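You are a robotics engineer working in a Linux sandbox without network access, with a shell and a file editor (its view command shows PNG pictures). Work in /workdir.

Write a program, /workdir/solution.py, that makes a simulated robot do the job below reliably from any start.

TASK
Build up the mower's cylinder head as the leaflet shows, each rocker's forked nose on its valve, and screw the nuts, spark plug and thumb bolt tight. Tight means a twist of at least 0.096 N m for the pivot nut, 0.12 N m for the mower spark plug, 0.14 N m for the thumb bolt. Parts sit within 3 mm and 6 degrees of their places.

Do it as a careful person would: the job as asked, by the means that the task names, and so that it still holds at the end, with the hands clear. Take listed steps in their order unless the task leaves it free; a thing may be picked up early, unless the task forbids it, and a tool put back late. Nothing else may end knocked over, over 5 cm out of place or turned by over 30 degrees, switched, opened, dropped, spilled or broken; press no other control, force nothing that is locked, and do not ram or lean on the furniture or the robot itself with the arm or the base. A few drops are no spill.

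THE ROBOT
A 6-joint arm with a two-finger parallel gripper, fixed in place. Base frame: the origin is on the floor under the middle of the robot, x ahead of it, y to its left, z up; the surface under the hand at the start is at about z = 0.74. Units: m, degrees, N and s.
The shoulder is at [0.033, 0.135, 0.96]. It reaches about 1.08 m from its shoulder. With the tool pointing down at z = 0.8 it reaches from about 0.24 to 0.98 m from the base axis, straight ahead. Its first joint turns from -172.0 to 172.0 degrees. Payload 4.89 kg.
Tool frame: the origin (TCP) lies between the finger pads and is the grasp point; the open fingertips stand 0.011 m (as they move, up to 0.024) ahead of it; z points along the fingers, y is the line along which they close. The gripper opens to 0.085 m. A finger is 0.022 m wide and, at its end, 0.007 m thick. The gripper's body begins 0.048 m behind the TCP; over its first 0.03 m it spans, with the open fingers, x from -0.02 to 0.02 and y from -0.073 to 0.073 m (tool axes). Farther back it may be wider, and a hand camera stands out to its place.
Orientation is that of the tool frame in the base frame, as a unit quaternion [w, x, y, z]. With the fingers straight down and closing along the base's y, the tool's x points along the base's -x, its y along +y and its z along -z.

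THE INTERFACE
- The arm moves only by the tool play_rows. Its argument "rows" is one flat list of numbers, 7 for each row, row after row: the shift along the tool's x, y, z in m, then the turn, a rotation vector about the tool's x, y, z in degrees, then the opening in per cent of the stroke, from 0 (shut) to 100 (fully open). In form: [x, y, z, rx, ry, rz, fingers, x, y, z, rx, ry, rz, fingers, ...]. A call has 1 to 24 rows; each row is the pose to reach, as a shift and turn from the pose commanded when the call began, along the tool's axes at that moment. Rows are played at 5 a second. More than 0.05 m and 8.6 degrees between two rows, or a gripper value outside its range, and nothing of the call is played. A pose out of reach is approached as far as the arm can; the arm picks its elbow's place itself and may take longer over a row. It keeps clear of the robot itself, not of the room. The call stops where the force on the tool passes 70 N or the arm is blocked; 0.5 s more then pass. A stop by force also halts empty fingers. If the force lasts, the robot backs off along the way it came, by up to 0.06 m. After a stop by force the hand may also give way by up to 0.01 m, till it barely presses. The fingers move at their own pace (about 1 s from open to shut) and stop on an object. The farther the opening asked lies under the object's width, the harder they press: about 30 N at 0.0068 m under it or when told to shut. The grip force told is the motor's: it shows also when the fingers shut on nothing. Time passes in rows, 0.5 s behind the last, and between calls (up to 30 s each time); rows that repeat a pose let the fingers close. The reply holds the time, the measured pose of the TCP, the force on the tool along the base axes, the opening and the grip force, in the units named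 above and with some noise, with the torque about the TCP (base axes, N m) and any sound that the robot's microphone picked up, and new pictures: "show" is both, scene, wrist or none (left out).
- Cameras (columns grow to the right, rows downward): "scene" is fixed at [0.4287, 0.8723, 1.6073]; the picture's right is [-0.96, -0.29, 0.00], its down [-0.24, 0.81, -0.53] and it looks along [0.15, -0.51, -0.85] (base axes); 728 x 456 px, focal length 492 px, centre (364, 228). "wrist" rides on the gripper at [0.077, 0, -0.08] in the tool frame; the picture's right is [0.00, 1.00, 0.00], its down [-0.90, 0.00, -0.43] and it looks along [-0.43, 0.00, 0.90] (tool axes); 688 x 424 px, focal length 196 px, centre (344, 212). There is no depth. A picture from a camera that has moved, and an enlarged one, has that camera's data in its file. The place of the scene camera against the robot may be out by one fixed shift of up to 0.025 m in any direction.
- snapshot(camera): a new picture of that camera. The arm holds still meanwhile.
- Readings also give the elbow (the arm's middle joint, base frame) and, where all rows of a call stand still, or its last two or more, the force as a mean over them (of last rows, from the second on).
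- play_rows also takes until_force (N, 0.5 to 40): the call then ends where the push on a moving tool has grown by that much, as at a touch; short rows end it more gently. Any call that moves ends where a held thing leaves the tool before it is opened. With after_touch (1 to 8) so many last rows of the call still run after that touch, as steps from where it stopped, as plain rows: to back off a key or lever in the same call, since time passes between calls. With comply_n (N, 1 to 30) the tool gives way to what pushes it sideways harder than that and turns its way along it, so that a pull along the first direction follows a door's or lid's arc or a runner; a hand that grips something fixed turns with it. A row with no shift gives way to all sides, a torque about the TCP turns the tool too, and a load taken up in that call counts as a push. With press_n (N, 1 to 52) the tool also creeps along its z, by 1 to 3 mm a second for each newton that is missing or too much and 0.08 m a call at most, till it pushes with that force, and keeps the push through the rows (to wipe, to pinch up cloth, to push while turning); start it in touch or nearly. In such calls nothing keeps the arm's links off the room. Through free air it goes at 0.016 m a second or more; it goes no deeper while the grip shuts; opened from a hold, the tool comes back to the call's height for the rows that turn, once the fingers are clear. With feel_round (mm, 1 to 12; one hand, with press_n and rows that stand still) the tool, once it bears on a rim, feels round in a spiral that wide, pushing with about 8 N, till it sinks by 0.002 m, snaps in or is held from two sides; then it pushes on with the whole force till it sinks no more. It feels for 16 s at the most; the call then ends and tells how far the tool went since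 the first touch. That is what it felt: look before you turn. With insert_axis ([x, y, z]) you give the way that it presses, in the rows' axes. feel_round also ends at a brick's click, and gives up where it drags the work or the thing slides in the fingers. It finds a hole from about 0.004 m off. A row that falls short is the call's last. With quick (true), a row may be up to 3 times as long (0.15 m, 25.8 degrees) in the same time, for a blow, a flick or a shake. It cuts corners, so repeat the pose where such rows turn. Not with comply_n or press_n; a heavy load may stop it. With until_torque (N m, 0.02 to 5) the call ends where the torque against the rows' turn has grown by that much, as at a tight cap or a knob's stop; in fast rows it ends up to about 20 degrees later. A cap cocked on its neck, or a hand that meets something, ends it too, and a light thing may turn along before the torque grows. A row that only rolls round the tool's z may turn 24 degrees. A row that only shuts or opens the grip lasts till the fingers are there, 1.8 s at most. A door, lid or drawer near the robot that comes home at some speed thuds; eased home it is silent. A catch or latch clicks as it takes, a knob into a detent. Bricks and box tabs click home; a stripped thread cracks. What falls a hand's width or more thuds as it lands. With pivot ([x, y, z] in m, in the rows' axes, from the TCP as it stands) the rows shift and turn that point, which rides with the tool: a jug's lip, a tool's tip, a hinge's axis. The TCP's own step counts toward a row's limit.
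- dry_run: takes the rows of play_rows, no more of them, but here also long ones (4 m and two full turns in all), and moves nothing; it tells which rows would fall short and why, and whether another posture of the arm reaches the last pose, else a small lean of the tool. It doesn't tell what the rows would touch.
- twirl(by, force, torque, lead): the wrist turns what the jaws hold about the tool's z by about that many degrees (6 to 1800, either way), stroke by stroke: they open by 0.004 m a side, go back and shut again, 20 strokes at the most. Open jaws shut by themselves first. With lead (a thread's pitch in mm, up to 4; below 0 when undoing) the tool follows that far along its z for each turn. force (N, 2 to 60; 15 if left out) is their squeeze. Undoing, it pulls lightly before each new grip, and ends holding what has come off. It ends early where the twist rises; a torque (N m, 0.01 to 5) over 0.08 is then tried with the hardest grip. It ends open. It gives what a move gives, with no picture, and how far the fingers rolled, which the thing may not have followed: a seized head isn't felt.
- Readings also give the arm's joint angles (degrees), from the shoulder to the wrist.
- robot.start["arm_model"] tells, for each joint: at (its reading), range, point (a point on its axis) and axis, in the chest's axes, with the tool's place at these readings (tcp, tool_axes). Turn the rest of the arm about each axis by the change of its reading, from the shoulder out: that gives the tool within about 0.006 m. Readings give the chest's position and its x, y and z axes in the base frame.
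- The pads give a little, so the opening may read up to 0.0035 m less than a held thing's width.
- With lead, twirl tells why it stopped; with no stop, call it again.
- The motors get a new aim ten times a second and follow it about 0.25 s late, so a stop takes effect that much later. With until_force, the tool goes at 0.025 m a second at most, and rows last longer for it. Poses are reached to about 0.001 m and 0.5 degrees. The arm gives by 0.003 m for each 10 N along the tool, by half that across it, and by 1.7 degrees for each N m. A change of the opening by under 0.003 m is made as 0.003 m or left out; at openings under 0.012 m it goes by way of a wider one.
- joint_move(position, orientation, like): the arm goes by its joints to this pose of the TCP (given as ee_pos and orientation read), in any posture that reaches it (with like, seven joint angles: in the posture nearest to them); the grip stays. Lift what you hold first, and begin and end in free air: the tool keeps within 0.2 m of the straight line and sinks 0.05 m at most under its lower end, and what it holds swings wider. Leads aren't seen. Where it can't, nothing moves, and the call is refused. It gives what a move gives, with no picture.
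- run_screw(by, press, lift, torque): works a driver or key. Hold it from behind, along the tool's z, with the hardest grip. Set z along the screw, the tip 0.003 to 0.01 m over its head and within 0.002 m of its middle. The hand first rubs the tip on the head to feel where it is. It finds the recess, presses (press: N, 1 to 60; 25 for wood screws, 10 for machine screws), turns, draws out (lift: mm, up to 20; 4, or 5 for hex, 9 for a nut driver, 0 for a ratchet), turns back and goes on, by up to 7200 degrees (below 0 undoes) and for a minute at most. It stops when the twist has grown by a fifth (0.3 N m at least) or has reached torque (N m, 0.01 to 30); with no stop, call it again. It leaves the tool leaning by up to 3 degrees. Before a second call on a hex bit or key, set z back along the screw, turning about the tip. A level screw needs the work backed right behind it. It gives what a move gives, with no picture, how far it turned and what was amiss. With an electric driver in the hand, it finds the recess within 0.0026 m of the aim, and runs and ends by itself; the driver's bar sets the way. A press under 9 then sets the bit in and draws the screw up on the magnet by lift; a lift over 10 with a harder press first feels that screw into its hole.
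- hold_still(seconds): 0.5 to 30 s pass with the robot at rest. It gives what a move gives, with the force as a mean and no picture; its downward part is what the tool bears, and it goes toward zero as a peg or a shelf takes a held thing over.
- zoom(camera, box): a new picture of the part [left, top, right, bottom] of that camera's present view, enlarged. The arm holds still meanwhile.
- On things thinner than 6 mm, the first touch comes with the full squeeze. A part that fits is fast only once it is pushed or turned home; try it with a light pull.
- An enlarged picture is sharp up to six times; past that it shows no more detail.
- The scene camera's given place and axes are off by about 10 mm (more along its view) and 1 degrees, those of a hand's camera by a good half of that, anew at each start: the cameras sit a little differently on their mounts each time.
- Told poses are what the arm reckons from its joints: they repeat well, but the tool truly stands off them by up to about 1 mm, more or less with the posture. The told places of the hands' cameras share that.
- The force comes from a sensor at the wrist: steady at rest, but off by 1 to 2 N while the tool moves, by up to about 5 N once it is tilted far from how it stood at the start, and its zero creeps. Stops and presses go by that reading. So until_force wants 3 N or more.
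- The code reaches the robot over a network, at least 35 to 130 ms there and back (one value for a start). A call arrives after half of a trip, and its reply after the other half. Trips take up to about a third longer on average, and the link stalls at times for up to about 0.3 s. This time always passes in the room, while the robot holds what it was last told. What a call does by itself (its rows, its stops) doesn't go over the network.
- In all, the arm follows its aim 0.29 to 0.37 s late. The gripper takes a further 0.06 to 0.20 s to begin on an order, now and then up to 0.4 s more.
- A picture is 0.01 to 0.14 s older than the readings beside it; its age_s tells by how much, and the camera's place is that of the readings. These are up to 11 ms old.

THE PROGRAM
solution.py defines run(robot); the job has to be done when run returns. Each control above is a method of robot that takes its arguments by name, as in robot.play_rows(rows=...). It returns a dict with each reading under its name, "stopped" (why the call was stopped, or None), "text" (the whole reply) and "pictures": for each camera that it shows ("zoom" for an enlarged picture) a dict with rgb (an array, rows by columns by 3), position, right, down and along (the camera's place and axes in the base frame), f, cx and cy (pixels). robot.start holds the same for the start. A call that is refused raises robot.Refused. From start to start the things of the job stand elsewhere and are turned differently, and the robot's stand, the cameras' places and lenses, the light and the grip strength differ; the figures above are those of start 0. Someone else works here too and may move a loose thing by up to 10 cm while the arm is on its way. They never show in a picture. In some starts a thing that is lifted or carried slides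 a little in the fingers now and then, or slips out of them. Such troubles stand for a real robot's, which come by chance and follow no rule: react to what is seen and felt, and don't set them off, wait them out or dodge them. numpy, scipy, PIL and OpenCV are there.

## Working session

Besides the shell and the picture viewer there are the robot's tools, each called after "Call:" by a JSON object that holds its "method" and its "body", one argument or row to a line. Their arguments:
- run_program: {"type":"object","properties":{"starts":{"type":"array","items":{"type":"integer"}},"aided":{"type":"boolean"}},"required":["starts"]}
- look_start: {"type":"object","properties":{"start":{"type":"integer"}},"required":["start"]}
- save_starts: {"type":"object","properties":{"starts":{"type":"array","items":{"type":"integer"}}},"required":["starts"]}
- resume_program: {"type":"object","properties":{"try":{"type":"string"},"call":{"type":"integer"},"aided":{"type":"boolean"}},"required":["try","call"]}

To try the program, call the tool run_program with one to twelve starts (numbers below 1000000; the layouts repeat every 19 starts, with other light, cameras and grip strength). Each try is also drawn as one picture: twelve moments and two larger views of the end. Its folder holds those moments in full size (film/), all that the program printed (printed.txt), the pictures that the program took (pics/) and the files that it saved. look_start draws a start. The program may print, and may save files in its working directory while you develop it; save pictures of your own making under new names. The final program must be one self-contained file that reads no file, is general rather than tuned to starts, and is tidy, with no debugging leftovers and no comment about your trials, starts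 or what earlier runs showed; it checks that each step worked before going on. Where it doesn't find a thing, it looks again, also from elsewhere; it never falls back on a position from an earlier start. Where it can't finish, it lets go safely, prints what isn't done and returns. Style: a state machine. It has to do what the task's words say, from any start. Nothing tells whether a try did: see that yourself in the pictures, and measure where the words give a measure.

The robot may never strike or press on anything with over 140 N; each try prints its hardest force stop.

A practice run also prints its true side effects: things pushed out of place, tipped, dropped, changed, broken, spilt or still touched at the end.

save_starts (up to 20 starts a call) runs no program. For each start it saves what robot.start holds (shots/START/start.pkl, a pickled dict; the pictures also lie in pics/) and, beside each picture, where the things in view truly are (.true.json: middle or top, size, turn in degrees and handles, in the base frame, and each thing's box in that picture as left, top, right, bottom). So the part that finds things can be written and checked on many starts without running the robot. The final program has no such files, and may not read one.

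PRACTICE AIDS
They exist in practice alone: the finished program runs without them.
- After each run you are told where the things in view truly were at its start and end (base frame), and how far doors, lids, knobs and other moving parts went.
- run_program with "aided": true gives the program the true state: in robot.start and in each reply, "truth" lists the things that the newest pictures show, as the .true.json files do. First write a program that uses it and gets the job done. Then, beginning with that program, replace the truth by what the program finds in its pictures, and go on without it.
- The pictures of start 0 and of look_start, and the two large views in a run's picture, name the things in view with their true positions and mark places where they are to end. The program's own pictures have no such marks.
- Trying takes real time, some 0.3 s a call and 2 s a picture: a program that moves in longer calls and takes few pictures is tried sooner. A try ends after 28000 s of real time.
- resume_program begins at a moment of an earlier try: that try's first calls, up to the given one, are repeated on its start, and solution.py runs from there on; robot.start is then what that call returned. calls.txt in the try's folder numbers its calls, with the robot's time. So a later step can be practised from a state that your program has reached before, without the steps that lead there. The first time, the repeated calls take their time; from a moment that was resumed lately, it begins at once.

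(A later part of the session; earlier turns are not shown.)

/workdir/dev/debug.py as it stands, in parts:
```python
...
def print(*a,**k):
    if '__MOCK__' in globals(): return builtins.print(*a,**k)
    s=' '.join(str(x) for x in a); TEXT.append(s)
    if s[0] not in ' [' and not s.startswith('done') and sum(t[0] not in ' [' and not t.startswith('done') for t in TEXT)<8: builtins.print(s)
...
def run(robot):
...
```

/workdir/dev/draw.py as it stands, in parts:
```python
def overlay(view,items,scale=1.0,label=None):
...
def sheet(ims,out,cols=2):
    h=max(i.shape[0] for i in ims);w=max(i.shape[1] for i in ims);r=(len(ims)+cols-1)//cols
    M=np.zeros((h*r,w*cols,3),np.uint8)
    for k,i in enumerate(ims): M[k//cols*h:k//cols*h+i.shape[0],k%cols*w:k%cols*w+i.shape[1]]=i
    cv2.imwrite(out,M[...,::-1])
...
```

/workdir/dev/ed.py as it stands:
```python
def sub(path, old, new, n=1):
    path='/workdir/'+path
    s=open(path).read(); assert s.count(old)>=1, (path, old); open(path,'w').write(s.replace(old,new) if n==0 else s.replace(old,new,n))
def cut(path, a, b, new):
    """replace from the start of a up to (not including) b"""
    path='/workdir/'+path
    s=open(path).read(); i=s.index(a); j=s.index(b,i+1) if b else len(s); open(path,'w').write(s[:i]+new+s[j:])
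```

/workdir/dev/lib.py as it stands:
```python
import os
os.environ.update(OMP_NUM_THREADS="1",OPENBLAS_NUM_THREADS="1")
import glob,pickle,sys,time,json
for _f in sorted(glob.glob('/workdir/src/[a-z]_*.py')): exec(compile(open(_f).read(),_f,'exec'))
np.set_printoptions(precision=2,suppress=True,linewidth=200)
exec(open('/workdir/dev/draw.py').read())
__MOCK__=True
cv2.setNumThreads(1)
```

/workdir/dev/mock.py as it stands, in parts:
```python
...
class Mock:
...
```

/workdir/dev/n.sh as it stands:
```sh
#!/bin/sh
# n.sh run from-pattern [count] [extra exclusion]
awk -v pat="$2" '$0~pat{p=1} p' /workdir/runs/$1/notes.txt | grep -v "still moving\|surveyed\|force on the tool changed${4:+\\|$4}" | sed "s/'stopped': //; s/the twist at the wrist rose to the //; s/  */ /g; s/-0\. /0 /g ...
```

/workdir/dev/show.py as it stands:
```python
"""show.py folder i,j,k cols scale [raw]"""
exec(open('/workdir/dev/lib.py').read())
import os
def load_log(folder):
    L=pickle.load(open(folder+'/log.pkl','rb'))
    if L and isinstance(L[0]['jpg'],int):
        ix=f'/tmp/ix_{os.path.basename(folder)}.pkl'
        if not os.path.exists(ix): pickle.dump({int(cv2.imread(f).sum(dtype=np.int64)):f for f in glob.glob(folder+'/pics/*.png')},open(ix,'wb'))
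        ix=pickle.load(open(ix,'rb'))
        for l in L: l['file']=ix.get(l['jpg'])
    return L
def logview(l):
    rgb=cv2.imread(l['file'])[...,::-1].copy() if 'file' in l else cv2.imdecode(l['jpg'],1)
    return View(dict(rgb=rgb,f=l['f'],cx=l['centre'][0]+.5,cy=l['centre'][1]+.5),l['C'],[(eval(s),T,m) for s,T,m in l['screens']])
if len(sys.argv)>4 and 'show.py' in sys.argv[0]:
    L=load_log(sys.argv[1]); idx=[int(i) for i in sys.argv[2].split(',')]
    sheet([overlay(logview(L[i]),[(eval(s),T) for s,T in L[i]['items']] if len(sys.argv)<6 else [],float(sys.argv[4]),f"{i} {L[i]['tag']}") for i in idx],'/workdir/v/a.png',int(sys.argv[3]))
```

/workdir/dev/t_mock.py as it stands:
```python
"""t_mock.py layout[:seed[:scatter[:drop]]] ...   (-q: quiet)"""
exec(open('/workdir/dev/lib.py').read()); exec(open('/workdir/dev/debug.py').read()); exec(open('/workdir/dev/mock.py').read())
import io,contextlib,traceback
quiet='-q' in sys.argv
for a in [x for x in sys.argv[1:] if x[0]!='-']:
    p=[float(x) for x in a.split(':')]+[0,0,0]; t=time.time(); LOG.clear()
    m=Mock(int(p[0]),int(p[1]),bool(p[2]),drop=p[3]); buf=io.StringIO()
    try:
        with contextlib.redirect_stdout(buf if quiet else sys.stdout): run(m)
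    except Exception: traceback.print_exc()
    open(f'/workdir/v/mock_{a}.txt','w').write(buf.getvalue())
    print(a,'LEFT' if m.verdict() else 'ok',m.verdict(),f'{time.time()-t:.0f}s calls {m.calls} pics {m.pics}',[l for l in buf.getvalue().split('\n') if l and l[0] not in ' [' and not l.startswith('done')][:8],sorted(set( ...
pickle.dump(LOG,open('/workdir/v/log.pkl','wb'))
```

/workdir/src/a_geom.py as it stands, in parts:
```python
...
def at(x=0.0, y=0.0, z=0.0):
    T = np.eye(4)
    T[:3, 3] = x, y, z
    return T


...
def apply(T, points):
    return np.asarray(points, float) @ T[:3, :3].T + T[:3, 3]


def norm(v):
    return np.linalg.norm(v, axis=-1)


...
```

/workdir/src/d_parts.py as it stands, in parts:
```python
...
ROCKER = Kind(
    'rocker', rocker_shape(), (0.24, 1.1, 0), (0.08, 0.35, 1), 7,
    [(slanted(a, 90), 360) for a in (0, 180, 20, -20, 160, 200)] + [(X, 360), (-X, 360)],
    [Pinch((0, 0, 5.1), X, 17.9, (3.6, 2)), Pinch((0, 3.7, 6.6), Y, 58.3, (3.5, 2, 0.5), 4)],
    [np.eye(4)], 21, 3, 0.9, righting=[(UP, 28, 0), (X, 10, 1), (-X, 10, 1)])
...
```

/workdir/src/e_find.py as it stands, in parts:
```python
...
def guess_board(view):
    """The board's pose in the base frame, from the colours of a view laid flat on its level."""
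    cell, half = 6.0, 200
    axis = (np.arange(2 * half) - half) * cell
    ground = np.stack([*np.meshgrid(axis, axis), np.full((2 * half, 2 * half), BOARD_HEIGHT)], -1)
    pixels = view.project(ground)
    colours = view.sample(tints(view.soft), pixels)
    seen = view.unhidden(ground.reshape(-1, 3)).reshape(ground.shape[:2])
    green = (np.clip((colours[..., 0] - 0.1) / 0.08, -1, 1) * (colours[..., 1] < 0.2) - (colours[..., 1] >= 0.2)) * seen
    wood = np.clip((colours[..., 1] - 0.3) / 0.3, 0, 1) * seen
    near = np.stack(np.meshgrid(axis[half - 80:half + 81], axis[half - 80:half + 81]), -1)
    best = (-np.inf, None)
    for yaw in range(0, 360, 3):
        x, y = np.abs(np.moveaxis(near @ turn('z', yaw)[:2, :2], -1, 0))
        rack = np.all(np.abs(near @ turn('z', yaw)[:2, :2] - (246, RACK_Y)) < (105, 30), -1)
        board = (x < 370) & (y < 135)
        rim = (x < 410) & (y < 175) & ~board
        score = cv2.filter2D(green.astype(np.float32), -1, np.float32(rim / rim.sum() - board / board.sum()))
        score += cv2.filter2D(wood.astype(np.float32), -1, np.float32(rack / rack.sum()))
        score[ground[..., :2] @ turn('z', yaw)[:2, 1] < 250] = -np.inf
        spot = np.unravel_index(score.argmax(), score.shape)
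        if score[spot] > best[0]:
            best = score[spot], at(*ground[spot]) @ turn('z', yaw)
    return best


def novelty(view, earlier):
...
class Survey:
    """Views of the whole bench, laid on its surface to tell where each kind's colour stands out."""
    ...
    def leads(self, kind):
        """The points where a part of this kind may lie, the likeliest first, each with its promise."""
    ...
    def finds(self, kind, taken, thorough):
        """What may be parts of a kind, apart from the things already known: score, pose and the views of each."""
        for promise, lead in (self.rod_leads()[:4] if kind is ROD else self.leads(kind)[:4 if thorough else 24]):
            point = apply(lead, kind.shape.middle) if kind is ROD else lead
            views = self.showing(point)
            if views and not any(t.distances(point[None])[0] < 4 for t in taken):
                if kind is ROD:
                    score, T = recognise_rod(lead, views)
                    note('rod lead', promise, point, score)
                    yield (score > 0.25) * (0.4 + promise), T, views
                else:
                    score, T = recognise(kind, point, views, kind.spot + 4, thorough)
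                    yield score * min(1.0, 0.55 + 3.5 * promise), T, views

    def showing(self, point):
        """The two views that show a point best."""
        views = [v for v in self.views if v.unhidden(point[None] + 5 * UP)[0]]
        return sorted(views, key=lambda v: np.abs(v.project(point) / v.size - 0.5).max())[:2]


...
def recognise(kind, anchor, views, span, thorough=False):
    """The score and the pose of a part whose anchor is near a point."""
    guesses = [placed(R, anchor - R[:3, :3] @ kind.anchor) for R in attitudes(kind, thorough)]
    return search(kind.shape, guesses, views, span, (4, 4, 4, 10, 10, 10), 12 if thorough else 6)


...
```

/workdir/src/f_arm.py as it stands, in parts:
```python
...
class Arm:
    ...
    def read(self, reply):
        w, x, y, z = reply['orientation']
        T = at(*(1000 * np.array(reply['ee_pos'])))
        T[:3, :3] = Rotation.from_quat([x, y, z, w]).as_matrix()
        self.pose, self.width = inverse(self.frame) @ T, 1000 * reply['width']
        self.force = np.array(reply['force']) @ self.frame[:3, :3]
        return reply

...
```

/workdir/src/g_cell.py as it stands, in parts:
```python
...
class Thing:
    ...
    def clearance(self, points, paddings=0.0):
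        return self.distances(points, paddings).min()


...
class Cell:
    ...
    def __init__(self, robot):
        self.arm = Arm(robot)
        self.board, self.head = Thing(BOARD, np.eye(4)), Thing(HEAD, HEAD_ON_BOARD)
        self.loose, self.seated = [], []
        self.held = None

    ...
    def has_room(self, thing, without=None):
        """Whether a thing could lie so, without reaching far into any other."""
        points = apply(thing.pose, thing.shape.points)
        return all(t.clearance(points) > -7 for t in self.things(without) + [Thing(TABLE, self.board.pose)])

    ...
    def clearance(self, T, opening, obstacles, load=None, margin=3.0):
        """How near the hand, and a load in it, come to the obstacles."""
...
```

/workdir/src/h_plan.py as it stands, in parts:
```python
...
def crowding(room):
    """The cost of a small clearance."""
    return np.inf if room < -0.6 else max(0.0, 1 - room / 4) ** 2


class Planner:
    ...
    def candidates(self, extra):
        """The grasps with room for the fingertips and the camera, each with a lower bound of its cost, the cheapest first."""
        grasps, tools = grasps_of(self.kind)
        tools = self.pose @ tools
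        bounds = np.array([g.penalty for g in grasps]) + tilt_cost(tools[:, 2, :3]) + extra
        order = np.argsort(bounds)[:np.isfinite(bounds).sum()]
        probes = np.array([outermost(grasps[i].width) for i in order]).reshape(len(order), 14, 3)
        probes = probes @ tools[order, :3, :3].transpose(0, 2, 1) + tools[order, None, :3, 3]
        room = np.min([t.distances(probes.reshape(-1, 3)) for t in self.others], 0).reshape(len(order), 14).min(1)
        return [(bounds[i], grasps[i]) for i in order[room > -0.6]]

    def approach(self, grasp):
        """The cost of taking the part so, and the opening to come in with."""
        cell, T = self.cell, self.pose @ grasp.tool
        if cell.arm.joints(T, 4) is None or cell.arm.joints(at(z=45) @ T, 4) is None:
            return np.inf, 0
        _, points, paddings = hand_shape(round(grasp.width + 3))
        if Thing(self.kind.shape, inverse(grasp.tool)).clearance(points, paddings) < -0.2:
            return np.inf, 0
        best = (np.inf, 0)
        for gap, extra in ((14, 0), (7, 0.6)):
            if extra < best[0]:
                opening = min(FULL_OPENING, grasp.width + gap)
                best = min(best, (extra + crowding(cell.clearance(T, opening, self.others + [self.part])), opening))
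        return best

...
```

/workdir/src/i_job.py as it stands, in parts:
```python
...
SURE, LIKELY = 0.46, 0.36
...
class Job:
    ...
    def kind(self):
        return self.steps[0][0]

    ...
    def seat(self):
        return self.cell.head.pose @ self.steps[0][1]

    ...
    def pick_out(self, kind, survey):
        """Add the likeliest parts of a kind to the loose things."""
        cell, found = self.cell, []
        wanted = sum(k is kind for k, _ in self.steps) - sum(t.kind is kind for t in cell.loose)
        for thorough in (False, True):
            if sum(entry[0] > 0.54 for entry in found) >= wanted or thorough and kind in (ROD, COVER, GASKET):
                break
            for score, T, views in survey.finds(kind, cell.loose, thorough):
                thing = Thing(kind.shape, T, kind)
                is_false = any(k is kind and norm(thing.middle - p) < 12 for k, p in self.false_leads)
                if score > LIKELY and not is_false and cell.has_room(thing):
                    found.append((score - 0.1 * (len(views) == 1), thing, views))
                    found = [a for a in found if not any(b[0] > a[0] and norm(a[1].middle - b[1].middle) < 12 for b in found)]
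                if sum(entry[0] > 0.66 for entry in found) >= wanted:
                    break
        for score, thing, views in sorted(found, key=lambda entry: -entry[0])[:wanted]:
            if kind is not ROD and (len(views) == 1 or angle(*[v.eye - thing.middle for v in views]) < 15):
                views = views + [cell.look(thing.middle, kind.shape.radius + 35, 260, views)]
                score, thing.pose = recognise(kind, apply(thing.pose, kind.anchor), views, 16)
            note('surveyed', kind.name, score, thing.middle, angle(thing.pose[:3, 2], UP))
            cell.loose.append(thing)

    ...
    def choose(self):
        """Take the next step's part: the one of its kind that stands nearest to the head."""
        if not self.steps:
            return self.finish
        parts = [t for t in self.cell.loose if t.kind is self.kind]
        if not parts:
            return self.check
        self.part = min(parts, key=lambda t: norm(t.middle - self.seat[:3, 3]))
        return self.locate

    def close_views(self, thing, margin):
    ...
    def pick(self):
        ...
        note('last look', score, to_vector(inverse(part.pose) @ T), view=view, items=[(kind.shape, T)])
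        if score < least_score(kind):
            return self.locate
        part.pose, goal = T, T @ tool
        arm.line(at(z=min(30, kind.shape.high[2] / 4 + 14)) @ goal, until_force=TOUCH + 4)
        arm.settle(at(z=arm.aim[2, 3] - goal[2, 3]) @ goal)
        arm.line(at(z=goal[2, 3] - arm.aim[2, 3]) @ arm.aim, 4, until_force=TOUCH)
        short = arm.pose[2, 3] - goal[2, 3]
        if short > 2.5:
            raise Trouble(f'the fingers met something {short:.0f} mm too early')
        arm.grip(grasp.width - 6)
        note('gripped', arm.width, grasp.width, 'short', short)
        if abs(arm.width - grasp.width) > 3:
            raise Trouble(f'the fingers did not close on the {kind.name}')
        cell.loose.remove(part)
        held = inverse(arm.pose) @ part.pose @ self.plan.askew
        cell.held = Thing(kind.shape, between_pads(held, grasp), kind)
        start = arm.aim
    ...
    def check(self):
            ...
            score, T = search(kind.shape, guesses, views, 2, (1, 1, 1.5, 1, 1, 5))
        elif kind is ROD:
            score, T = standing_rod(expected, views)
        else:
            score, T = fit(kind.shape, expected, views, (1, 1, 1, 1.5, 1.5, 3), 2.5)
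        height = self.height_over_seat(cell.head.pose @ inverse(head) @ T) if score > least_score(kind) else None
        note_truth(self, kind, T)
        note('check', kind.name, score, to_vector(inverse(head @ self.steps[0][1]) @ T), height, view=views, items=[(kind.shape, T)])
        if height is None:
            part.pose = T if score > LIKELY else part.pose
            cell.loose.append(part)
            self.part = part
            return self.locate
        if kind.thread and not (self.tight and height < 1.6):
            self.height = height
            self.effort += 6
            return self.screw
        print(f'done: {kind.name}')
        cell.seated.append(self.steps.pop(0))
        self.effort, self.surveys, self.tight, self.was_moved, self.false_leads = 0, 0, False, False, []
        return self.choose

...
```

```bash
cd /workdir; grep  "surveyed rocker\|located rocker" v/mock_3.txt | cut -c1-100 | head -12; cat > /tmp/q.py <<'EOF'
exec(open('/workdir/dev/lib.py').read()); exec(open('/workdir/dev/debug.py').read()); exec(open('/workdir/dev/mock.py').read())
class Stop(BaseException): pass
old=Survey.finds
def finds(self,kind,taken,thorough):
    if kind is ROCKER:
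        for p,pt in self.leads(kind)[:5]:
            vs=self.showing(pt); print(round(p,2),pt.round(),len(vs),[(round(s,2),apply(T,kind.shape.middle).round(),T[2,:3].round(2)) for s,T in (recognise(kind,pt,vs,11,th) for th in (0,1))])
        sheet([overlay(v,[],1.) for v in self.views[:2]],'/workdir/v/a.png',2)
        raise Stop
    return old(self,kind,taken,thorough)
Survey.finds=finds
try: run(Mock(3))
except Stop: pass
EOF
python3 /tmp/q.py | sed 's/array//g' | tail -6
```

```text
  . surveyed rocker 0.83 [-149.99  110.83    5.99] 6.91
  . surveyed rocker 0.42 [-372.8   -18.84    0.48] 152.07
  . located rocker 0.85 [-149.89  110.35    6.01] 0.43 #42
  . located rocker 0.32 [-382.22   -4.52    3.8 ] 157.29 #51
  . located rocker 0.32 [ 14.42  22.64 102.28] 104.43 #63
  . located rocker 0.25 [ 14.12  18.6  100.38] 64.58 #75
  . located rocker 0.32 [ 14.42  22.66 102.28] 104.45 #87
  . located rocker 0.3 [ 15.83  20.62 109.25] 100.15 #99
  . located rocker 0.32 [ 14.42  22.65 102.27] 104.43 #111
  . located rocker 0.3 [13.94 19.08 99.12] 75.13 #123
  . located rocker 0.32 [ 14.42  22.65 102.28] 104.44 #135
  . located rocker 0.3 [ 15.83  20.62 109.26] 100.15 #147
  . surveyed cover 0.62 [319.5   95.01  31.81] 0.14
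0.36 [-372.  -17.    8.] 2 [(0.37, ([-371.,  -20.,    5.]), ([-0.07,  0.21, -0.98])), (0.42, ([-373.,  -19.,    0.]), ([ 0.24,  0.4 , -0.88]))]
0.36 [-165.  113.    8.] 2 [(0.82, ([-150.,  111.,    6.]), ([ 0.05, -0.  ,  1.  ])), (0.83, ([-150.,  111.,    6.]), ([ 0.12, -0.  ,  0.99]))]
0.24 [-135.  108.    8.] 2 [(0.69, ([-150.,  111.,    7.]), ([-0.14, -0.  , -0.99])), (0.7, ([-150.,  111.,    7.]), ([-0.15, -0.  , -0.99]))]
0.02 [-85.  78.  86.] 2 [(0.31, ([-79.,  86.,  84.]), ([ 1.  , -0.09, -0.03])), (0.35, ([-85.,  88.,  77.]), ([-0.63,  0.77,  0.1 ]))]
0.0 [ 233. -110.   38.] 2 [(0.48, ([ 242., -119.,   37.]), ([ 1.  , -0.01,  0.01])), (0.51, ([ 238., -119.,   37.]), ([-0.88,  0.48,  0.01]))]
```

```bash
cd /workdir; cat > /tmp/p.py <<'EOF'
exec(open('/workdir/dev/ed.py').read())
sub('src/e_find.py',"recognise(kind, point, views, kind.spot + 4, thorough)","recognise(kind, point, views, 20 if kind is ROCKER else kind.spot + 4, thorough)")
f='src/i_job.py'
cut(f,"        for thorough in (False, True):\n            if best[0] < 0.5 or not thorough:","        return best\n\n    def locate","""        for span, thorough, enough in ((14, False, 1.0), (32, False, 0.5), (14, True, 0.5)):
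            if best[0] < enough:
                other = recognise(kind, apply(part.pose, kind.anchor), views, span, thorough)
                best = other if other[0] > best[0] + 0.01 else best
""")
sub(f,"""                is_false = any(k is kind and norm(thing.middle - p) < 12 for k, p in self.false_leads)
                if score > LIKELY and not is_false and cell.has_room(thing):""","""                score -= 0.1 * sum(k is kind and norm(thing.middle - p) < 12 for k, p in self.false_leads)
                if score > LIKELY and cell.has_room(thing):""")
sub(f,"""        if not parts:
            return self.check
        self.part = min(parts, key=lambda t: norm(t.middle - self.seat[:3, 3]))
        return self.locate
""","""        self.part = min(parts, key=lambda t: norm(t.middle - self.seat[:3, 3]), default=None)
        return self.locate if parts else self.check
""")
sub(f,"""        if height is None:
            part.pose = T""","""        if height is None and self.part is None and score < SURE:
            return self.survey
        if height is None:
            part.pose = T""")
sub(f,"""        if short > 2.5:
            raise""","""        cell.tried.append(goal)
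        if short > 2.5:
            raise""")
sub(f,"        self.effort, self.surveys, self.tight, self.was_moved, self.false_leads = 0, 0, False, False, []\n","        self.effort, self.surveys, self.tight, self.was_moved, self.false_leads, cell.tried = 0, 0, False, False, [], []\n")
sub('src/g_cell.py',"self.loose, self.seated = [], []","self.loose, self.seated, self.tried = [], [], []")
f='src/h_plan.py'
sub(f,"""        order = np.argsort(bounds)""","""        for T in self.cell.tried:
            bounds += 3 * (norm((tools - T)[:, :3].reshape(-1, 12) * np.tile((1, 1, 1, 0.02), 3)) < 0.4)
        order = np.argsort(bounds)""")
sub(f,"""                best = min(best, (extra + crowding(cell.clearance(T, opening, self.others + [self.part])), opening))
""","""                cost = extra + crowding(cell.clearance(T, opening, self.others + [self.part]))
                if cost < best[0]:
                    beside = cell.clearance(at(z=3) @ T, opening, self.others)
                    best = min(best, (cost + 4 * crowding(2 * beside - 1.6), opening))
""")
EOF
python3 /tmp/p.py; sh mk.sh; (timeout 550 python3 dev/t_mock.py 3 -q > v/t1.txt 2>&1 & timeout 550 python3 dev/t_mock.py 11 -q > v/t3.txt 2>&1; wait); cat v/t1.txt v/t3.txt | cut -c1-700
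```

```text
3 ok [] 101s calls 334 pics 128 [] []
11 ok [] 72s calls 317 pics 117 [] []
```

Call:
{"method": "run_program", "body": {
  "starts": [57,58,61,62,63,64,65,66],
  "aided": true
}}

```text
start 57: the program ran to its end; ended at 1928 s after 831 calls; force stops 0; side effects: none; picture: runs/013_start57/film.png
truly, at the start (base frame, m): cover gasket middle [0.677, 0.6, 0.762], turned -90.0 degrees; push rod middle [0.554, 0.185, 0.799], turned -90.0 degrees; rocker arm middle [0.613, 0.696, 0.758], turned -14.0 degrees; push rod middle [0.554, 0.139, 0.799], turned -90.0 degrees; rocker arm middle [0.512, 0.339, 0.758], turned 90.0 degrees; valve cover middle [0.638, 0.07, 0.784], turned -174.0 degrees; pivot nut middle [0.537, 0.474, 0.758], turned -68.0 degrees; pivot nut middle [0.79, 0.387, 0.748], turned -6.0 degrees; mower spark plug middle [0.552, 0.085, 0.806], turned -90.0 degrees; thumb bolt middle [0.509, 0.191, 0.755], turned 129.0 degrees; mower cylinder head middle [0.677, 0.342, 0.815], turned -90.0 degrees; engine board middle [0.642, 0.35, 0.761], turned -90.0 degrees
truly, at the end (base frame, m): cover gasket middle [0.678, 0.37, 0.837], turned -90.0 degrees; valve cover middle [0.677, 0.37, 0.87], turned 90.0 degrees; mower spark plug middle [0.677, 0.282, 0.855], turned -153.0 degrees; thumb bolt middle [0.509, 0.191, 0.755], turned 129.0 degrees; mower cylinder head middle [0.677, 0.343, 0.815], turned -90.0 degrees; engine board middle [0.642, 0.35, 0.761], turned -90.0 degrees
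pick: the fingers did not close on the spark plug
pick: the fingers did not close on the spark plug
pick: no free way for the arm
pick: no free way for the arm
pick: no free way for the arm
pick: no free way for the arm
pick: no free way for the arm

start 58: the program ran to its end; ended at 2068 s after 1205 calls; force stops 0; side effects: none; picture: runs/013_start58/film.png
truly, at the start (base frame, m): cover gasket middle [0.677, 0.45, 0.762], turned -90.0 degrees; push rod middle [0.554, 0.035, 0.799], turned -90.0 degrees; rocker arm middle [0.554, 0.531, 0.758], turned -41.0 degrees; push rod middle [0.554, -0.011, 0.799], turned -90.0 degrees; rocker arm middle [0.484, 0.359, 0.745], turned 179.0 degrees; valve cover middle [0.705, -0.097, 0.784], turned 57.0 degrees; pivot nut middle [0.49, 0.202, 0.748], turned -24.0 degrees; pivot nut middle [0.787, 0.325, 0.748], turned 90.0 degrees; mower spark plug middle [0.552, -0.065, 0.806], turned -90.0 degrees; thumb bolt middle [0.631, 0.037, 0.761], turned 15.0 degrees
truly, at the end (base frame, m): cover gasket middle [0.678, 0.219, 0.837], turned 90.0 degrees; push rod middle [0.654, 0.193, 0.817], turned 64.0 degrees; rocker arm middle [0.679, 0.193, 0.864], turned -90.0 degrees; push rod middle [0.654, 0.246, 0.817], turned -120.0 degrees; rocker arm middle [0.679, 0.245, 0.864], turned -90.0 degrees; valve cover middle [0.705, -0.098, 0.784], turned 57.0 degrees; pivot nut middle [0.49, 0.202, 0.748], turned -24.0 degrees; pivot nut middle [0.489, 0.379, 0.746], turned -14.0 degrees; mower spark plug middle [0.552, -0.065, 0.806], turned -90.0 degrees; thumb bolt middle [0.617, 0.031, 0.761], turned -13.0 degrees; mower cylinder head middle [0.678, 0.192, 0.815], turned -90.0 degrees; engine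 board middle [0.643, 0.2, 0.761], turned -90.0 degrees
insert: the arm was stopped on its way
pick: the push rod slipped out
pick: the fingers met something 5 mm too early
pick: the fingers did not close on the push rod
pick: the fingers did not close on the push rod
locate: the push rod is not where it was
pick: the fingers did not close on the push rod

start 61: the program ran to its end; ended at 1472 s after 543 calls; force stops 0; side effects: none; picture: runs/013_start61/film.png
truly, at the start (base frame, m): cover gasket middle [0.727, 0.5, 0.762], turned -90.0 degrees; push rod middle [0.604, 0.085, 0.799], turned -90.0 degrees; rocker arm middle [0.637, 0.616, 0.758], turned 122.0 degrees; push rod middle [0.604, 0.039, 0.799], turned -90.0 degrees; rocker arm middle [0.561, 0.578, 0.758], turned 152.0 degrees; valve cover middle [0.778, -0.044, 0.784], turned 167.0 degrees; pivot nut middle [0.615, 0.113, 0.758], turned 84.0 degrees; pivot nut middle [0.616, 0.311, 0.758], turned -63.0 degrees; mower spark plug middle [0.602, -0.015, 0.806], turned -90.0 degrees; thumb bolt middle [0.647, -0.039, 0.762], turned -122.0 degrees
truly, at the end (base frame, m): cover gasket middle [0.727, 0.27, 0.837], turned 90.0 degrees; valve cover middle [0.727, 0.27, 0.87], turned -90.0 degrees; mower spark plug middle [0.727, 0.182, 0.855], turned 32.0 degrees; thumb bolt middle [0.727, 0.27, 0.882], turned 71.0 degrees; mower cylinder head middle [0.727, 0.242, 0.815], turned -90.0 degrees; engine board middle [0.692, 0.25, 0.761], turned -90.0 degrees; engine leaflet middle [0.945, 0.333, 0.873], turned -89.0 degrees
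pick: the fingers did not close on the spark plug

start 62: the program ran to its end; ended at 1455 s after 551 calls; force stops 0; side effects: none; picture: runs/013_start62/film.png
truly, at the start (base frame, m): cover gasket middle [0.727, 0.55, 0.762], turned -90.0 degrees; push rod middle [0.604, 0.135, 0.799], turned -90.0 degrees; rocker arm middle [0.616, 0.544, 0.758], turned -72.0 degrees; push rod middle [0.604, 0.089, 0.799], turned -90.0 degrees; rocker arm middle [0.737, 0.65, 0.758], turned -143.0 degrees; valve cover middle [0.731, 0.036, 0.784], turned -140.0 degrees; pivot nut middle [0.584, 0.315, 0.758], turned 98.0 degrees; pivot nut middle [0.599, 0.254, 0.758], turned 101.0 degrees; mower spark plug middle [0.602, 0.035, 0.806], turned -90.0 degrees; thumb bolt middle [0.586, -0.08, 0.756], turned -58.0 degrees; red tape gun middle [0.915, -0.175, 0.769], turned 0.0 degrees
truly, at the end (base frame, m): cover gasket middle [0.727, 0.32, 0.837], turned -90.0 degrees; valve cover middle [0.727, 0.32, 0.87], turned 90.0 degrees; mower spark plug middle [0.727, 0.232, 0.855], turned 34.0 degrees; thumb bolt middle [0.727, 0.32, 0.882], turned -103.0 degrees; mower cylinder head middle [0.727, 0.292, 0.815], turned -90.0 degrees; engine leaflet middle [0.981, 0.296, 0.873], turned -92.0 degrees; engine board middle [0.692, 0.3, 0.761], turned -90.0 degrees
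pick: the fingers did not close on the rocker
insert: no free way for the arm
set_down: no free way for the arm
set_down: no free way for the arm
set_down: no free way for the arm
set_down: no free way for the arm

start 63: the program ran to its end; ended at 1466 s after 572 calls; force stops 0; side effects: none; picture: runs/013_start63/film.png
truly, at the start (base frame, m): cover gasket middle [0.727, 0.5, 0.762], turned -90.0 degrees; push rod middle [0.604, 0.085, 0.799], turned -90.0 degrees; rocker arm middle [0.569, 0.545, 0.758], turned -74.0 degrees; push rod middle [0.604, 0.039, 0.799], turned -90.0 degrees; rocker arm middle [0.558, 0.424, 0.758], turned 20.0 degrees; valve cover middle [0.698, 0.023, 0.784], turned -92.0 degrees; pivot nut middle [0.63, 0.47, 0.758], turned 71.0 degrees; pivot nut middle [0.788, 0.398, 0.758], turned 154.0 degrees; mower spark plug middle [0.602, -0.015, 0.806], turned -90.0 degrees; thumb bolt middle [0.602, 0.148, 0.762], turned 156.0 degrees
truly, at the end (base frame, m): cover gasket middle [0.727, 0.271, 0.837], turned -90.0 degrees; valve cover middle [0.727, 0.27, 0.87], turned -90.0 degrees; mower spark plug middle [0.727, 0.182, 0.855], turned 94.0 degrees; thumb bolt middle [0.727, 0.27, 0.882], turned 73.0 degrees; mower cylinder head middle [0.727, 0.243, 0.815], turned -90.0 degrees; engine leaflet middle [0.978, 0.174, 0.873], turned -82.0 degrees; engine board middle [0.692, 0.25, 0.761], turned -90.0 degrees
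insert: the arm was stopped on its way
pick: the fingers did not close on the spark plug

start 64: the program ran to its end; ended at 1488 s after 571 calls; force stops 0; side effects: none; picture: runs/013_start64/film.png
truly, at the start (base frame, m): cover gasket middle [0.656, -0.443, 0.762], turned -135.0 degrees; push rod middle [0.275, -0.65, 0.799], turned -135.0 degrees; rocker arm middle [0.647, -0.268, 0.758], turned 161.0 degrees; push rod middle [0.243, -0.682, 0.799], turned -135.0 degrees; rocker arm middle [0.436, -0.51, 0.758], turned 127.0 degrees; valve cover middle [0.268, -0.879, 0.784], turned -44.0 degrees; pivot nut middle [0.61, -0.556, 0.758], turned -125.0 degrees; pivot nut middle [0.526, -0.424, 0.758], turned 58.0 degrees; mower spark plug middle [0.203, -0.719, 0.806], turned -135.0 degrees; thumb bolt middle [0.34, -0.814, 0.762], turned 146.0 degrees; engine board middle [0.454, -0.595, 0.761], turned -135.0 degrees; mower cylinder head middle [0.474, -0.625, 0.815], turned -135.0 degrees
truly, at the end (base frame, m): cover gasket middle [0.493, -0.606, 0.837], turned -135.0 degrees; valve cover middle [0.493, -0.605, 0.87], turned 45.0 degrees; mower spark plug middle [0.431, -0.668, 0.855], turned -42.0 degrees; thumb bolt middle [0.493, -0.606, 0.882], turned -8.0 degrees; mower cylinder head middle [0.474, -0.625, 0.815], turned -135.0 degrees; engine board middle [0.454, -0.595, 0.761], turned -135.0 degrees; engine leaflet middle [0.694, -0.779, 0.873], turned -125.0 degrees
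locate: the rocker is not where it was
pick: the fingers did not close on the spark plug

start 65: the program ran to its end; ended at 1319 s after 501 calls; force stops 0; side effects: none; picture: runs/013_start65/film.png
truly, at the start (base frame, m): cover gasket middle [0.827, 0.55, 0.762], turned -90.0 degrees; push rod middle [0.704, 0.135, 0.799], turned -90.0 degrees; rocker arm middle [0.708, 0.424, 0.758], turned -72.0 degrees; push rod middle [0.704, 0.089, 0.799], turned -90.0 degrees; rocker arm middle [0.68, 0.615, 0.758], turned 126.0 degrees; valve cover middle [0.834, -0.017, 0.784], turned -7.0 degrees; pivot nut middle [0.692, 0.33, 0.758], turned -121.0 degrees; pivot nut middle [0.781, 0.659, 0.758], turned -76.0 degrees; mower spark plug middle [0.702, 0.035, 0.806], turned -90.0 degrees; thumb bolt middle [0.699, 0.212, 0.762], turned -63.0 degrees
truly, at the end (base frame, m): cover gasket middle [0.827, 0.32, 0.837], turned -90.0 degrees; valve cover middle [0.827, 0.32, 0.87], turned 90.0 degrees; mower spark plug middle [0.827, 0.232, 0.855], turned 36.0 degrees; thumb bolt middle [0.827, 0.32, 0.882], turned 72.0 degrees; mower cylinder head middle [0.827, 0.293, 0.815], turned -90.0 degrees; engine board middle [0.792, 0.3, 0.761], turned -90.0 degrees; engine leaflet middle [1.055, 0.267, 0.873], turned -87.0 degrees

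start 66: the program ran to its end; ended at 996 s after 489 calls; force stops 0; side effects: none; picture: runs/013_start66/film.png
truly, at the start (base frame, m): cover gasket middle [0.627, 0.55, 0.762], turned -90.0 degrees; push rod middle [0.504, 0.135, 0.799], turned -90.0 degrees; rocker arm middle [0.62, 0.656, 0.758], turned -103.0 degrees; push rod middle [0.504, 0.089, 0.799], turned -90.0 degrees; rocker arm middle [0.522, 0.477, 0.758], turned -65.0 degrees; valve cover middle [0.633, 0.091, 0.784], turned -122.0 degrees; pivot nut middle [0.492, 0.36, 0.758], turned -166.0 degrees; pivot nut middle [0.505, 0.656, 0.758], turned 103.0 degrees; mower spark plug middle [0.502, 0.035, 0.806], turned -90.0 degrees; thumb bolt middle [0.47, 0.25, 0.755], turned 116.0 degrees; mower cylinder head middle [0.627, 0.292, 0.815], turned -90.0 degrees; engine board middle [0.592, 0.3, 0.761], turned -90.0 degrees
truly, at the end (base frame, m): cover gasket middle [0.601, -0.067, 0.753], turned 91.0 degrees; push rod middle [0.604, 0.346, 0.817], turned -89.0 degrees; rocker arm middle [0.62, 0.656, 0.758], turned -103.0 degrees; push rod middle [0.458, 0.09, 0.768], turned -95.0 degrees; rocker arm middle [0.522, 0.477, 0.758], turned -65.0 degrees; valve cover middle [0.633, 0.091, 0.784], turned -122.0 degrees; pivot nut middle [0.492, 0.36, 0.758], turned -166.0 degrees; pivot nut middle [0.505, 0.656, 0.758], turned 103.0 degrees; mower spark plug middle [0.502, 0.035, 0.806], turned -90.0 degrees; thumb bolt middle [0.47, 0.25, 0.755], turned 116.0 degrees; mower cylinder head middle [0.627, 0.292, 0.815], turned -90.0 degrees; red tape gun middle [0.815, -0.175, 0.769], turned 0.0 degrees; engine board middle [0.592, 0.3, 0.761], turned -90.0 degrees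; engine leaflet middle [0.872, 0.281, 0.873], turned -84.0 degrees
pick: the push rod slipped out
pick: the fingers did not close on the push rod
pick: the fingers did not close on the push rod
pick: the fingers met something 3 mm too early
pick: the fingers met something 6 mm too early
pick: the fingers met something 6 mm too early
not done: push rod
```

```bash
cd /workdir; sh dev/n.sh 013_start66 'choose. push' 75 'head\|plan' | cut -c1-130
```

```text
[choose] push rod
 . located push rod 0.63 [172.24 -77.58 47.05] 2.79 #18
 . truth - mine [-1.2 -0.4 -0.1] tilt 3 3 yaw 0
 . last look 0.5 [0.09 -0.05 0.01 -0.2 -0.39 -0.02] #20
 . gripped 6.1 6 short 0.27
 . hold 0.4 [0 0 -0.25] #21
 . truth - mine [-0.3 -0.6 -0.5] tilt 3 3 yaw 0
 . INJECTED -5.0
 . hold 0.4 [-0.02 0. 0.25] #22
 . truth - mine [0.8 -4.3 0.5] tilt 5 0 yaw 0
 . lowered 55.15 ride 0.0 [-0.22 0.05] [-0.5 -0.4 1.5]
 . hold 0.42 [0.02 0 -0.25] #24
 . truth - mine [1. -4.1 -0.3] tilt 5 0 yaw 0
 . now at [-0.04 -0.37 55.64] 0.27
 . sighted [0 5.2 0 ] #25
 . hold 0.47 [0. 0. 0.] #28
 . truth - mine [0.1 -1.3 0.1] tilt 1 0 yaw 1
 . lowered -1.26 ride 0.0 [-0.14 0.6 ] [0.5 -1.3 4.4]
 . hold 0.43 [0 0 -0.25] #30
 . truth - mine [-0.1 -1.3 -0.9] tilt 0 0 yaw 1
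 . now at [0.27 0.88 -0.91] 0.28
 . truth - mine [-0.4 0.2 -1.4] tilt 0 0 yaw 1
 . check push rod 0.59 [-0.07 -0.09 0. -0.38 0.29 -0.16] 0.0 #31
done: push rod
[choose] push rod
 . located push rod 0.6 [217.32 -77.56 47.05] 2.59 #33
 . truth - mine [-0.3 -0.4 0 ] tilt 3 3 yaw 0
 . last look 0.49 [0.08 -0.1 0.02 -0.4 -0.35 -0.02] #35
 . gripped 6.1 6 short -0.33
 ! t 237.4 stopped in row 2: the held thing left the tool; the commanded pose is now the measured one {}
pick: the push rod slipped out
[recover] push rod
[survey] push rod
 . survey #36
 . rod lead 0.5 [-13.23 7.98 82.06] 0.5
[choose] push rod
 . located push rod 0.85 [-11.83 3.75 79.18] 89.86 #44
 . truth - mine [-28.2 18.3 -14.2] tilt 0 90 yaw 91
 . last look 0.0 [0. 0. 0. 0. 0. 0.] #46
 . located push rod 0.49 [-16.74 4.69 78.92] 89.84 #47
 . truth - mine [-23.3 17.3 -13.9] tilt 0 90 yaw 90
 . last look 0.0 [0. 0. 0. 0. 0. 0.] #49
 . located push rod 0.66 [-15.32 4.34 80.39] 90.07 #50
 . truth - mine [-24.7 17.7 -15.4] tilt 0 90 yaw 91
 . last look 0.15 [-0.06 0 0 0 0.12 0. ] #52
 . located push rod 0.33 [-15.21 3.5 83.08] 90.08 #53
 . truth - mine [-24.8 18.5 -18.1] tilt 0 90 yaw 94
 . last look 0.26 [-0.03 0. 0 0. 0.04 0. ] #55
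 . located push rod 0.4 [-9.09 3.86 82.29] 90.05 #56
 . truth - mine [-30.9 18.1 -17.3] tilt 0 90 yaw 93
 . last look 0.33 [-0.03 0 0 0 0.04 0. ] #58
 . gripped 7.2 6 short -0.72
 . hold 0.5 [-4.21 0. -0.57] #59
 . truth - mine [-36.7 18. -62.5] tilt 0 90 yaw 93
 . set down 2.44 up in tool [0.09 0. -1. ] up in part [0 -1. 0.04]
 . located push rod 0.46 [-252.63 -78.79 6.35] 87.84 #60
 . truth - mine [212.6 100.8 58.6] tilt 0 88 yaw -179
 . last look 0.3 [0.02 0 0. 0 -0.06 0. ] #62
 . gripped 0.0 6 short 0.59
pick: the fingers did not close on the push rod
[recover] push rod
[survey] push rod
 . survey #63
 . rod lead 0.51 [-208.13 -27.28 3.03] 0.52
[choose] push rod
 . located push rod 0.39 [-212.5 -25.29 3. ] 89.55 #71
 . truth - mine [172.5 47.3 62. ] tilt 0 90 yaw 89
 . last look 0.15 [0.16 0 -0.02 0. -0.2 0. ] #73
 . located push rod 0.41 [-208.92 -27.04 9.81] 89.6 #74
 . truth - mine [168.9 49. 55.2] tilt 0 90 yaw 89
 . last look 0.2 [-0.07 0 0.02 0 0.1 0 ] #76
 . located push rod 0.28 [-212.58 -27.2 5.64] 89.74 #77
 . truth - mine [172.6 49.2 59.4] tilt 0 90 yaw 92
 . last look 0.29 [0.29 0. 0 0 -0.39 0. ] #79
 . gripped 0.0 6 short 1.77
```

```bash
cd /workdir; python3 dev/show.py runs/013_start66 42,43 2 1.0 raw; grep -n "" runs/013_start66/calls.txt | awk -F: '$1>=118 && $1<=132' | cut -c1-120; sh dev/n.sh 013_start58 'choose. push' 60 'head\|plan' | cut -c1-130
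```

```text
118:118 202.0 s play_rows
119:119 203.3 s play_rows
120:120 204.3 s play_rows
121:121 204.4 s zoom
122:122 205.8 s play_rows
123:123 207.1 s play_rows
124:124 208.5 s play_rows
125:125 210.5 s play_rows
126:126 212.5 s play_rows
127:127 212.6 s zoom
128:128 215.8 s play_rows
129:129 215.9 s zoom
130:130 219.3 s play_rows
131:131 219.4 s zoom
132:132 222.3 s play_rows
[choose] push rod
 . located push rod 0.54 [139.2 -70.39 47.06] 2.88 #18
 . truth - mine [-0.2 0.4 -0.1] tilt 3 3 yaw 0
 . last look 0.53 [0.06 0.01 -0.01 0.03 -0.26 -0.02] #20
 . gripped 6.0 6 short -0.83
 . hold 0.49 [0. 0. 0.] #21
 . truth - mine [0.3 0.6 -0.2] tilt 3 3 yaw 0
 . INJECTED -5.0
 . hold 0.42 [0. 0. 0.] #22
 . truth - mine [0.3 2.8 -0.3] tilt 5 0 yaw 0
 . lowered 56.27 ride 0.0 [0.13 -0.25] [0 1.1 -0.1]
 . hold 0.43 [-0.02 0. 0.25] #24
 . truth - mine [0.6 2.5 0.5] tilt 4 0 yaw 0
 . now at [-0.42 -0.11 56.02] 0.23
 . sighted [0 4.4 0 ] #25
 ! t 190.4 stopped in row 6: the held thing left the tool; the commanded pose is now the measured one {}
insert: the arm was stopped on its way
[recover] push rod
[survey] push rod
 . survey #28
 . rod lead 0.59 [-276.12 10.32 11.79] 0.44
[choose] push rod
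 . located push rod 0.46 [-283.28 14.81 1.68] 90.12 #36
 . truth - mine [426.3 49.2 1.3] tilt 90 90 yaw 90
 . last look 0.28 [0.03 0. 0 0. -0.02 0 ] #38
 . gripped 8.5 6 short 0.61
 ! t 261.3 stopped in row 2: the held thing left the tool; the commanded pose is now the measured one {}
pick: the push rod slipped out
[recover] push rod
[survey] push rod
 . survey #39
 . rod lead 0.57 [144.62 68.81 2.99] 0.58
[choose] push rod
 . located push rod 0.46 [144.89 64.1 1.1 ] 89.89 #47
 . truth - mine [-0.9 0.9 1.9] tilt 90 90 yaw 0
 . last look 0.45 [-0.44 0. 0.01 0. 0.4 0 ] #49
 . gripped 6.0 6 short 0.49
 . hold 0.48 [-1.75 0 0 ] #50
 . truth - mine [-0.3 -0.8 2. ] tilt 90 90 yaw 0
 . INJECTED -5.0
 . set down -1.59 up in tool [0.09 0. -1. ] up in part [0. -1. 0.]
 . located push rod 0.46 [155.09 109.01 2.35] 90.66 #51
 . truth - mine [-0.1 -1. 0.7] tilt 90 91 yaw 1
 . last look 0.33 [0.04 0 0.02 0 -0.01 0 ] #53
 . gripped 6.0 6 short -0.08
 . hold 0.51 [-0.25 0. 0 ] #54
 . truth - mine [0.3 -0.9 0.7] tilt 90 91 yaw 0
 . INJECTED -5.0
 . set down -1.18 up in tool [0.09 0. -1. ] up in part [0. -1. 0.01]
 . located push rod 0.46 [154.31 109.14 2.6 ] 90.5 #55
 . truth - mine [0.7 -1.1 0.4] tilt 90 91 yaw 1
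 . last look 0.32 [-0.27 0. 0.01 0 0.33 0. ] #57
 . gripped 6.0 6 short 0.17
 . hold 0.51 [-0.25 0 0. ] #58
 . truth - mine [-0.5 0.1 0.8] tilt 90 90 yaw 0
 . INJECTED -5.0
 . set down -0.25 up in tool [0.04 0. -1. ] up in part [0. -1. -0.05]
 . located push rod 0.41 [153.65 110.01 0.85] 92.76 #59
 . truth - mine [0.4 -1. 2.1] tilt 90 93 yaw 2
 . last look 0.27 [0.16 0 0.01 0 -0.13 -0.01] #61
```

View /workdir/v/a.png

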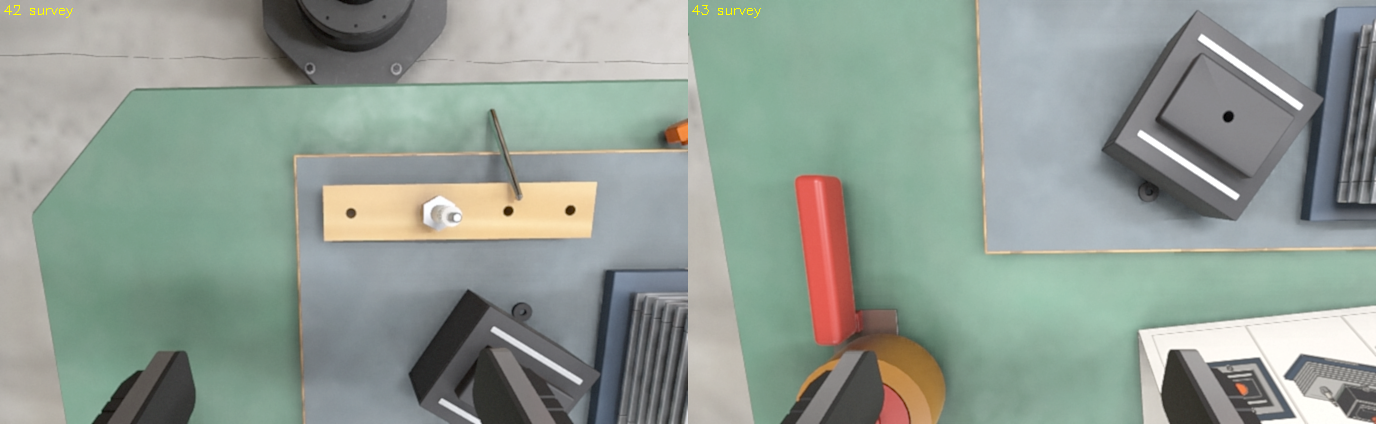

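```bash
cd /workdir; for r in runs/012_* runs/013_*; do echo "$r: $(awk '/^\[choose\]/{k=$2" "$3} /left the tool/{printf "%s@%s; ",k,$3}' $r/notes.txt)"; done; sh dev/n.sh 013_start62 'choose. rocker' 60 'head\|plan' | cut -c1-130 | sed -n '12,44p'
```

```text
runs/012_start21: 
runs/012_start38: rocker @272.1; 
runs/012_start39: 
runs/012_start41: 
runs/013_start57: 
runs/013_start58: push rod@190.4; push rod@261.3; push rod@1157.4; nut @1573.1; 
runs/013_start61: 
runs/013_start62: 
runs/013_start63: rocker @288.0; 
runs/013_start64: 
runs/013_start65: 
runs/013_start66: push rod@237.4; 
 . truth - mine [0.1 0. -0.9] tilt 0 0 yaw 0
 . last look 0.65 [0.15 -0.06 -0.01 0 0. -0.18] #55
 . gripped 18.0 17.9 short -0.36
 . hold 0.68 [0.35 0.2 0.28] [-0.3 -0.36 -0.21] 0.67 [0.99 0.25 0.39] [-0.29 -0.41 -0.25] #56
 . truth - mine [-0.3 0 -0.9] tilt 0 0 yaw 0
 . hold 0.67 [0.12 -0.06 0.02] [-0.02 0.03 -0.02] 0.67 [0.37 0 -0.05] [0.11 0. -0.17] #57
 . truth - mine [-0.6 -0.2 -0.5] tilt 0 0 yaw 0
 . lowered 0.03 ride 0.0 [-0.02 0.24] [-0.3 0.02 0.5 ]
 . hold 0.64 [0.08 0.1 0.04] [-0.01 0.01 -0.04] 0.65 [0.12 0.29 -0.05] [0.43 0. -0.51] #59
 . truth - mine [-0.4 -0.4 -0.9] tilt 0 0 yaw 0
 . now at [0.23 0.26 0.04] 0.23
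 . truth - mine [-0.7 -0.2 -0.8] tilt 0 1 yaw 0
 . check rocker 0.63 [0.58 0.51 -0.01 0.57 -1.05 0.26] -0.01 #60
done: rocker
[choose] rocker
 . located rocker 0.69 [-347.39 59.43 6.93] 0.55 #62
 . truth - mine [0. -0.2 -0.9] tilt 0 0 yaw 0
 . last look 0.73 [0.05 0.16 0 0 0 0.09] #64
 . gripped 58.3 58.3 short 0.32
 . hold 0.72 [0.01 0.02 -0.51] [-0.42 -0.18 -0.15] 0.73 [-0.47 -0.21 -0.89] [-0.64 -0.18 0.12] #65
 . truth - mine [-0.2 -0.3 -1.1] tilt 0 0 yaw 1
 . hold 0.67 [-0.06 0.05 -0.21] [-0.11 -0.08 0.1 ] 0.68 [-0.19 0.07 -0.36] [-0.3 -0.06 0.33] #66
 . truth - mine [-0.4 -0.8 -0.7] tilt 0 0 yaw 0
 . lowered 0.01 ride 0.0 [-0.08 -0.26] [0.4 -0.02 0.9 ]
 . hold 0.7 [0.16 0.35 -0.05] [-0.02 -0.05 0 ] 0.72 [0.56 1.48 0.01] [0.22 -0.09 -0.32] #68
 . truth - mine [-0.2 0.1 -0.8] tilt 0 0 yaw 0
 . now at [0.36 -0.29 0.1 ] 0.54
 . truth - mine [0.1 0.1 -0.3] tilt 0 0 yaw 0
 . check rocker 0.65 [0.28 -0.01 -0.36 -0.03 -0.08 0.11] -0.36 #69
done: rocker
[choose] nut
 . located nut 0.76 [-21.03 -110.82 7. ] 0.78 #71
 . truth - mine [0.2 -0.2 -1. ] tilt 0 0 yaw 180
```

```bash
cd /workdir; for s in 57 61 62 63 64 65; do echo "== $s"; grep -v "truth -\|still moving\|force on the tool changed" runs/013_start$s/notes.txt | grep -B3 -m3 "^pick:\|^insert:\|^locate:\|^set_down:" | sed 's/  */ /g' | cut -c1-150; done; grep -h "sighted\|INJ" runs/013_start6[1-5]/notes.txt runs/013_start57/notes.txt | tr '\n' ' '
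```

```text
== 57
 . plan True opening 38 up in tool [-0. -0. -1.] penalty 0.0 askew [0. 0. 0.]
 . last look 0.6 [ 0.01 -0.55 -0.03 0. 0. 0.04] #88
 . gripped 20.8 24 short -0.15
pick: the fingers did not close on the spark plug
--
 . plan True opening 38 up in tool [-0. 0. -1.] penalty 0.0 askew [0. 0. 0.]
 . last look 0.56 [ 0.25 0.59 -0.02 0. 0. 0.02] #99
 . gripped 20.8 24 short -0.05
pick: the fingers did not close on the spark plug
--
[choose] thumb bolt
 . located thumb bolt 0.61 [ 162.27 -139.32 3.29] 91.2 #126
 . plan True opening 41.8 up in tool [-0.28 0. -0.96] penalty 1.0 askew [0. 0. 0.]
pick: no free way for the arm
== 61
 . plan True opening 38 up in tool [-0. -0. -1.] penalty 0.0 askew [0. 0. 0.]
 . last look 0.58 [ 0.2 0.41 -0.01 0. 0. -0. ] #84
 . gripped 20.8 24 short 0.15
pick: the fingers did not close on the spark plug
== 62
 . plan True opening 31.9 up in tool [ 0. -0. -1.] penalty 0.0 askew [0. 0. 0.]
 . last look 0.66 [-0.15 0.18 0.01 -0. 0. -0.03] #44
 . gripped 12.1 17.9 short -0.67
pick: the fingers did not close on the rocker
--
 . last look 0.81 [ 0.04 -0.06 0. -0. 0. 0. ] #109
 . gripped 28.8 30 short 0.37
 . hold 0.5 [ 0.37 0.98 -0.21] [-0.32 0.09 -0.25] 0.48 [ 0.88 13.31 -0.71] [4.14 0.01 4.18] #110
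insert: no free way for the arm
[recover] thumb bolt
set_down: no free way for the arm
== 63
 . gripped 17.9 17.9 short -0.25
 . hold 0.64 [ 0.07 0.18 -0.28] [0.23 0.3 0.18] 0.65 [ 0.32 0.7 -0.54] [ 1.26 0.26 -0.95] #45
 ! t 288.0 stopped in row 8: the held thing left the tool; the commanded pose is now the measured one {'heard': 'thud'}
insert: the arm was stopped on its way
--
 . plan True opening 38 up in tool [ 0. -0. -1.] penalty 0.0 askew [0. 0. 0.]
 . last look 0.56 [-0.08 -0.47 0.01 0. 0. -0.02] #92
 . gripped 20.8 24 short 0.06
pick: the fingers did not close on the spark plug
== 64
done: rocker
[choose] rocker
 . located rocker 0.42 [-339.61 -121.9 -9.33] 106.89 #53
locate: the rocker is not where it was
--
 . plan True opening 38 up in tool [-0. -0. -1.] penalty 0.0 askew [0. 0. 0.]
 . last look 0.52 [-0.01 0.13 -0.02 0. -0. -0.01] #92
 . gripped 20.8 24 short -0.17
pick: the fingers did not close on the spark plug
== 65
  . INJECTED -5.0   . sighted [-0.   5.2 -0. ] #25   . INJECTED -5.0   . sighted [-0.   4.4  0. ] #25   . INJECTED -5.0   . sighted [-0.   5.6  0. ] #25   . INJECTED -5.0   . sighted [-0.   4.8 -0. ] #28   . INJECTED -5.0   . sighted [-0.   5.6 -0. ] #25   . INJECTED -5.0   . sighted [-0.  4.  0.] #25 
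```

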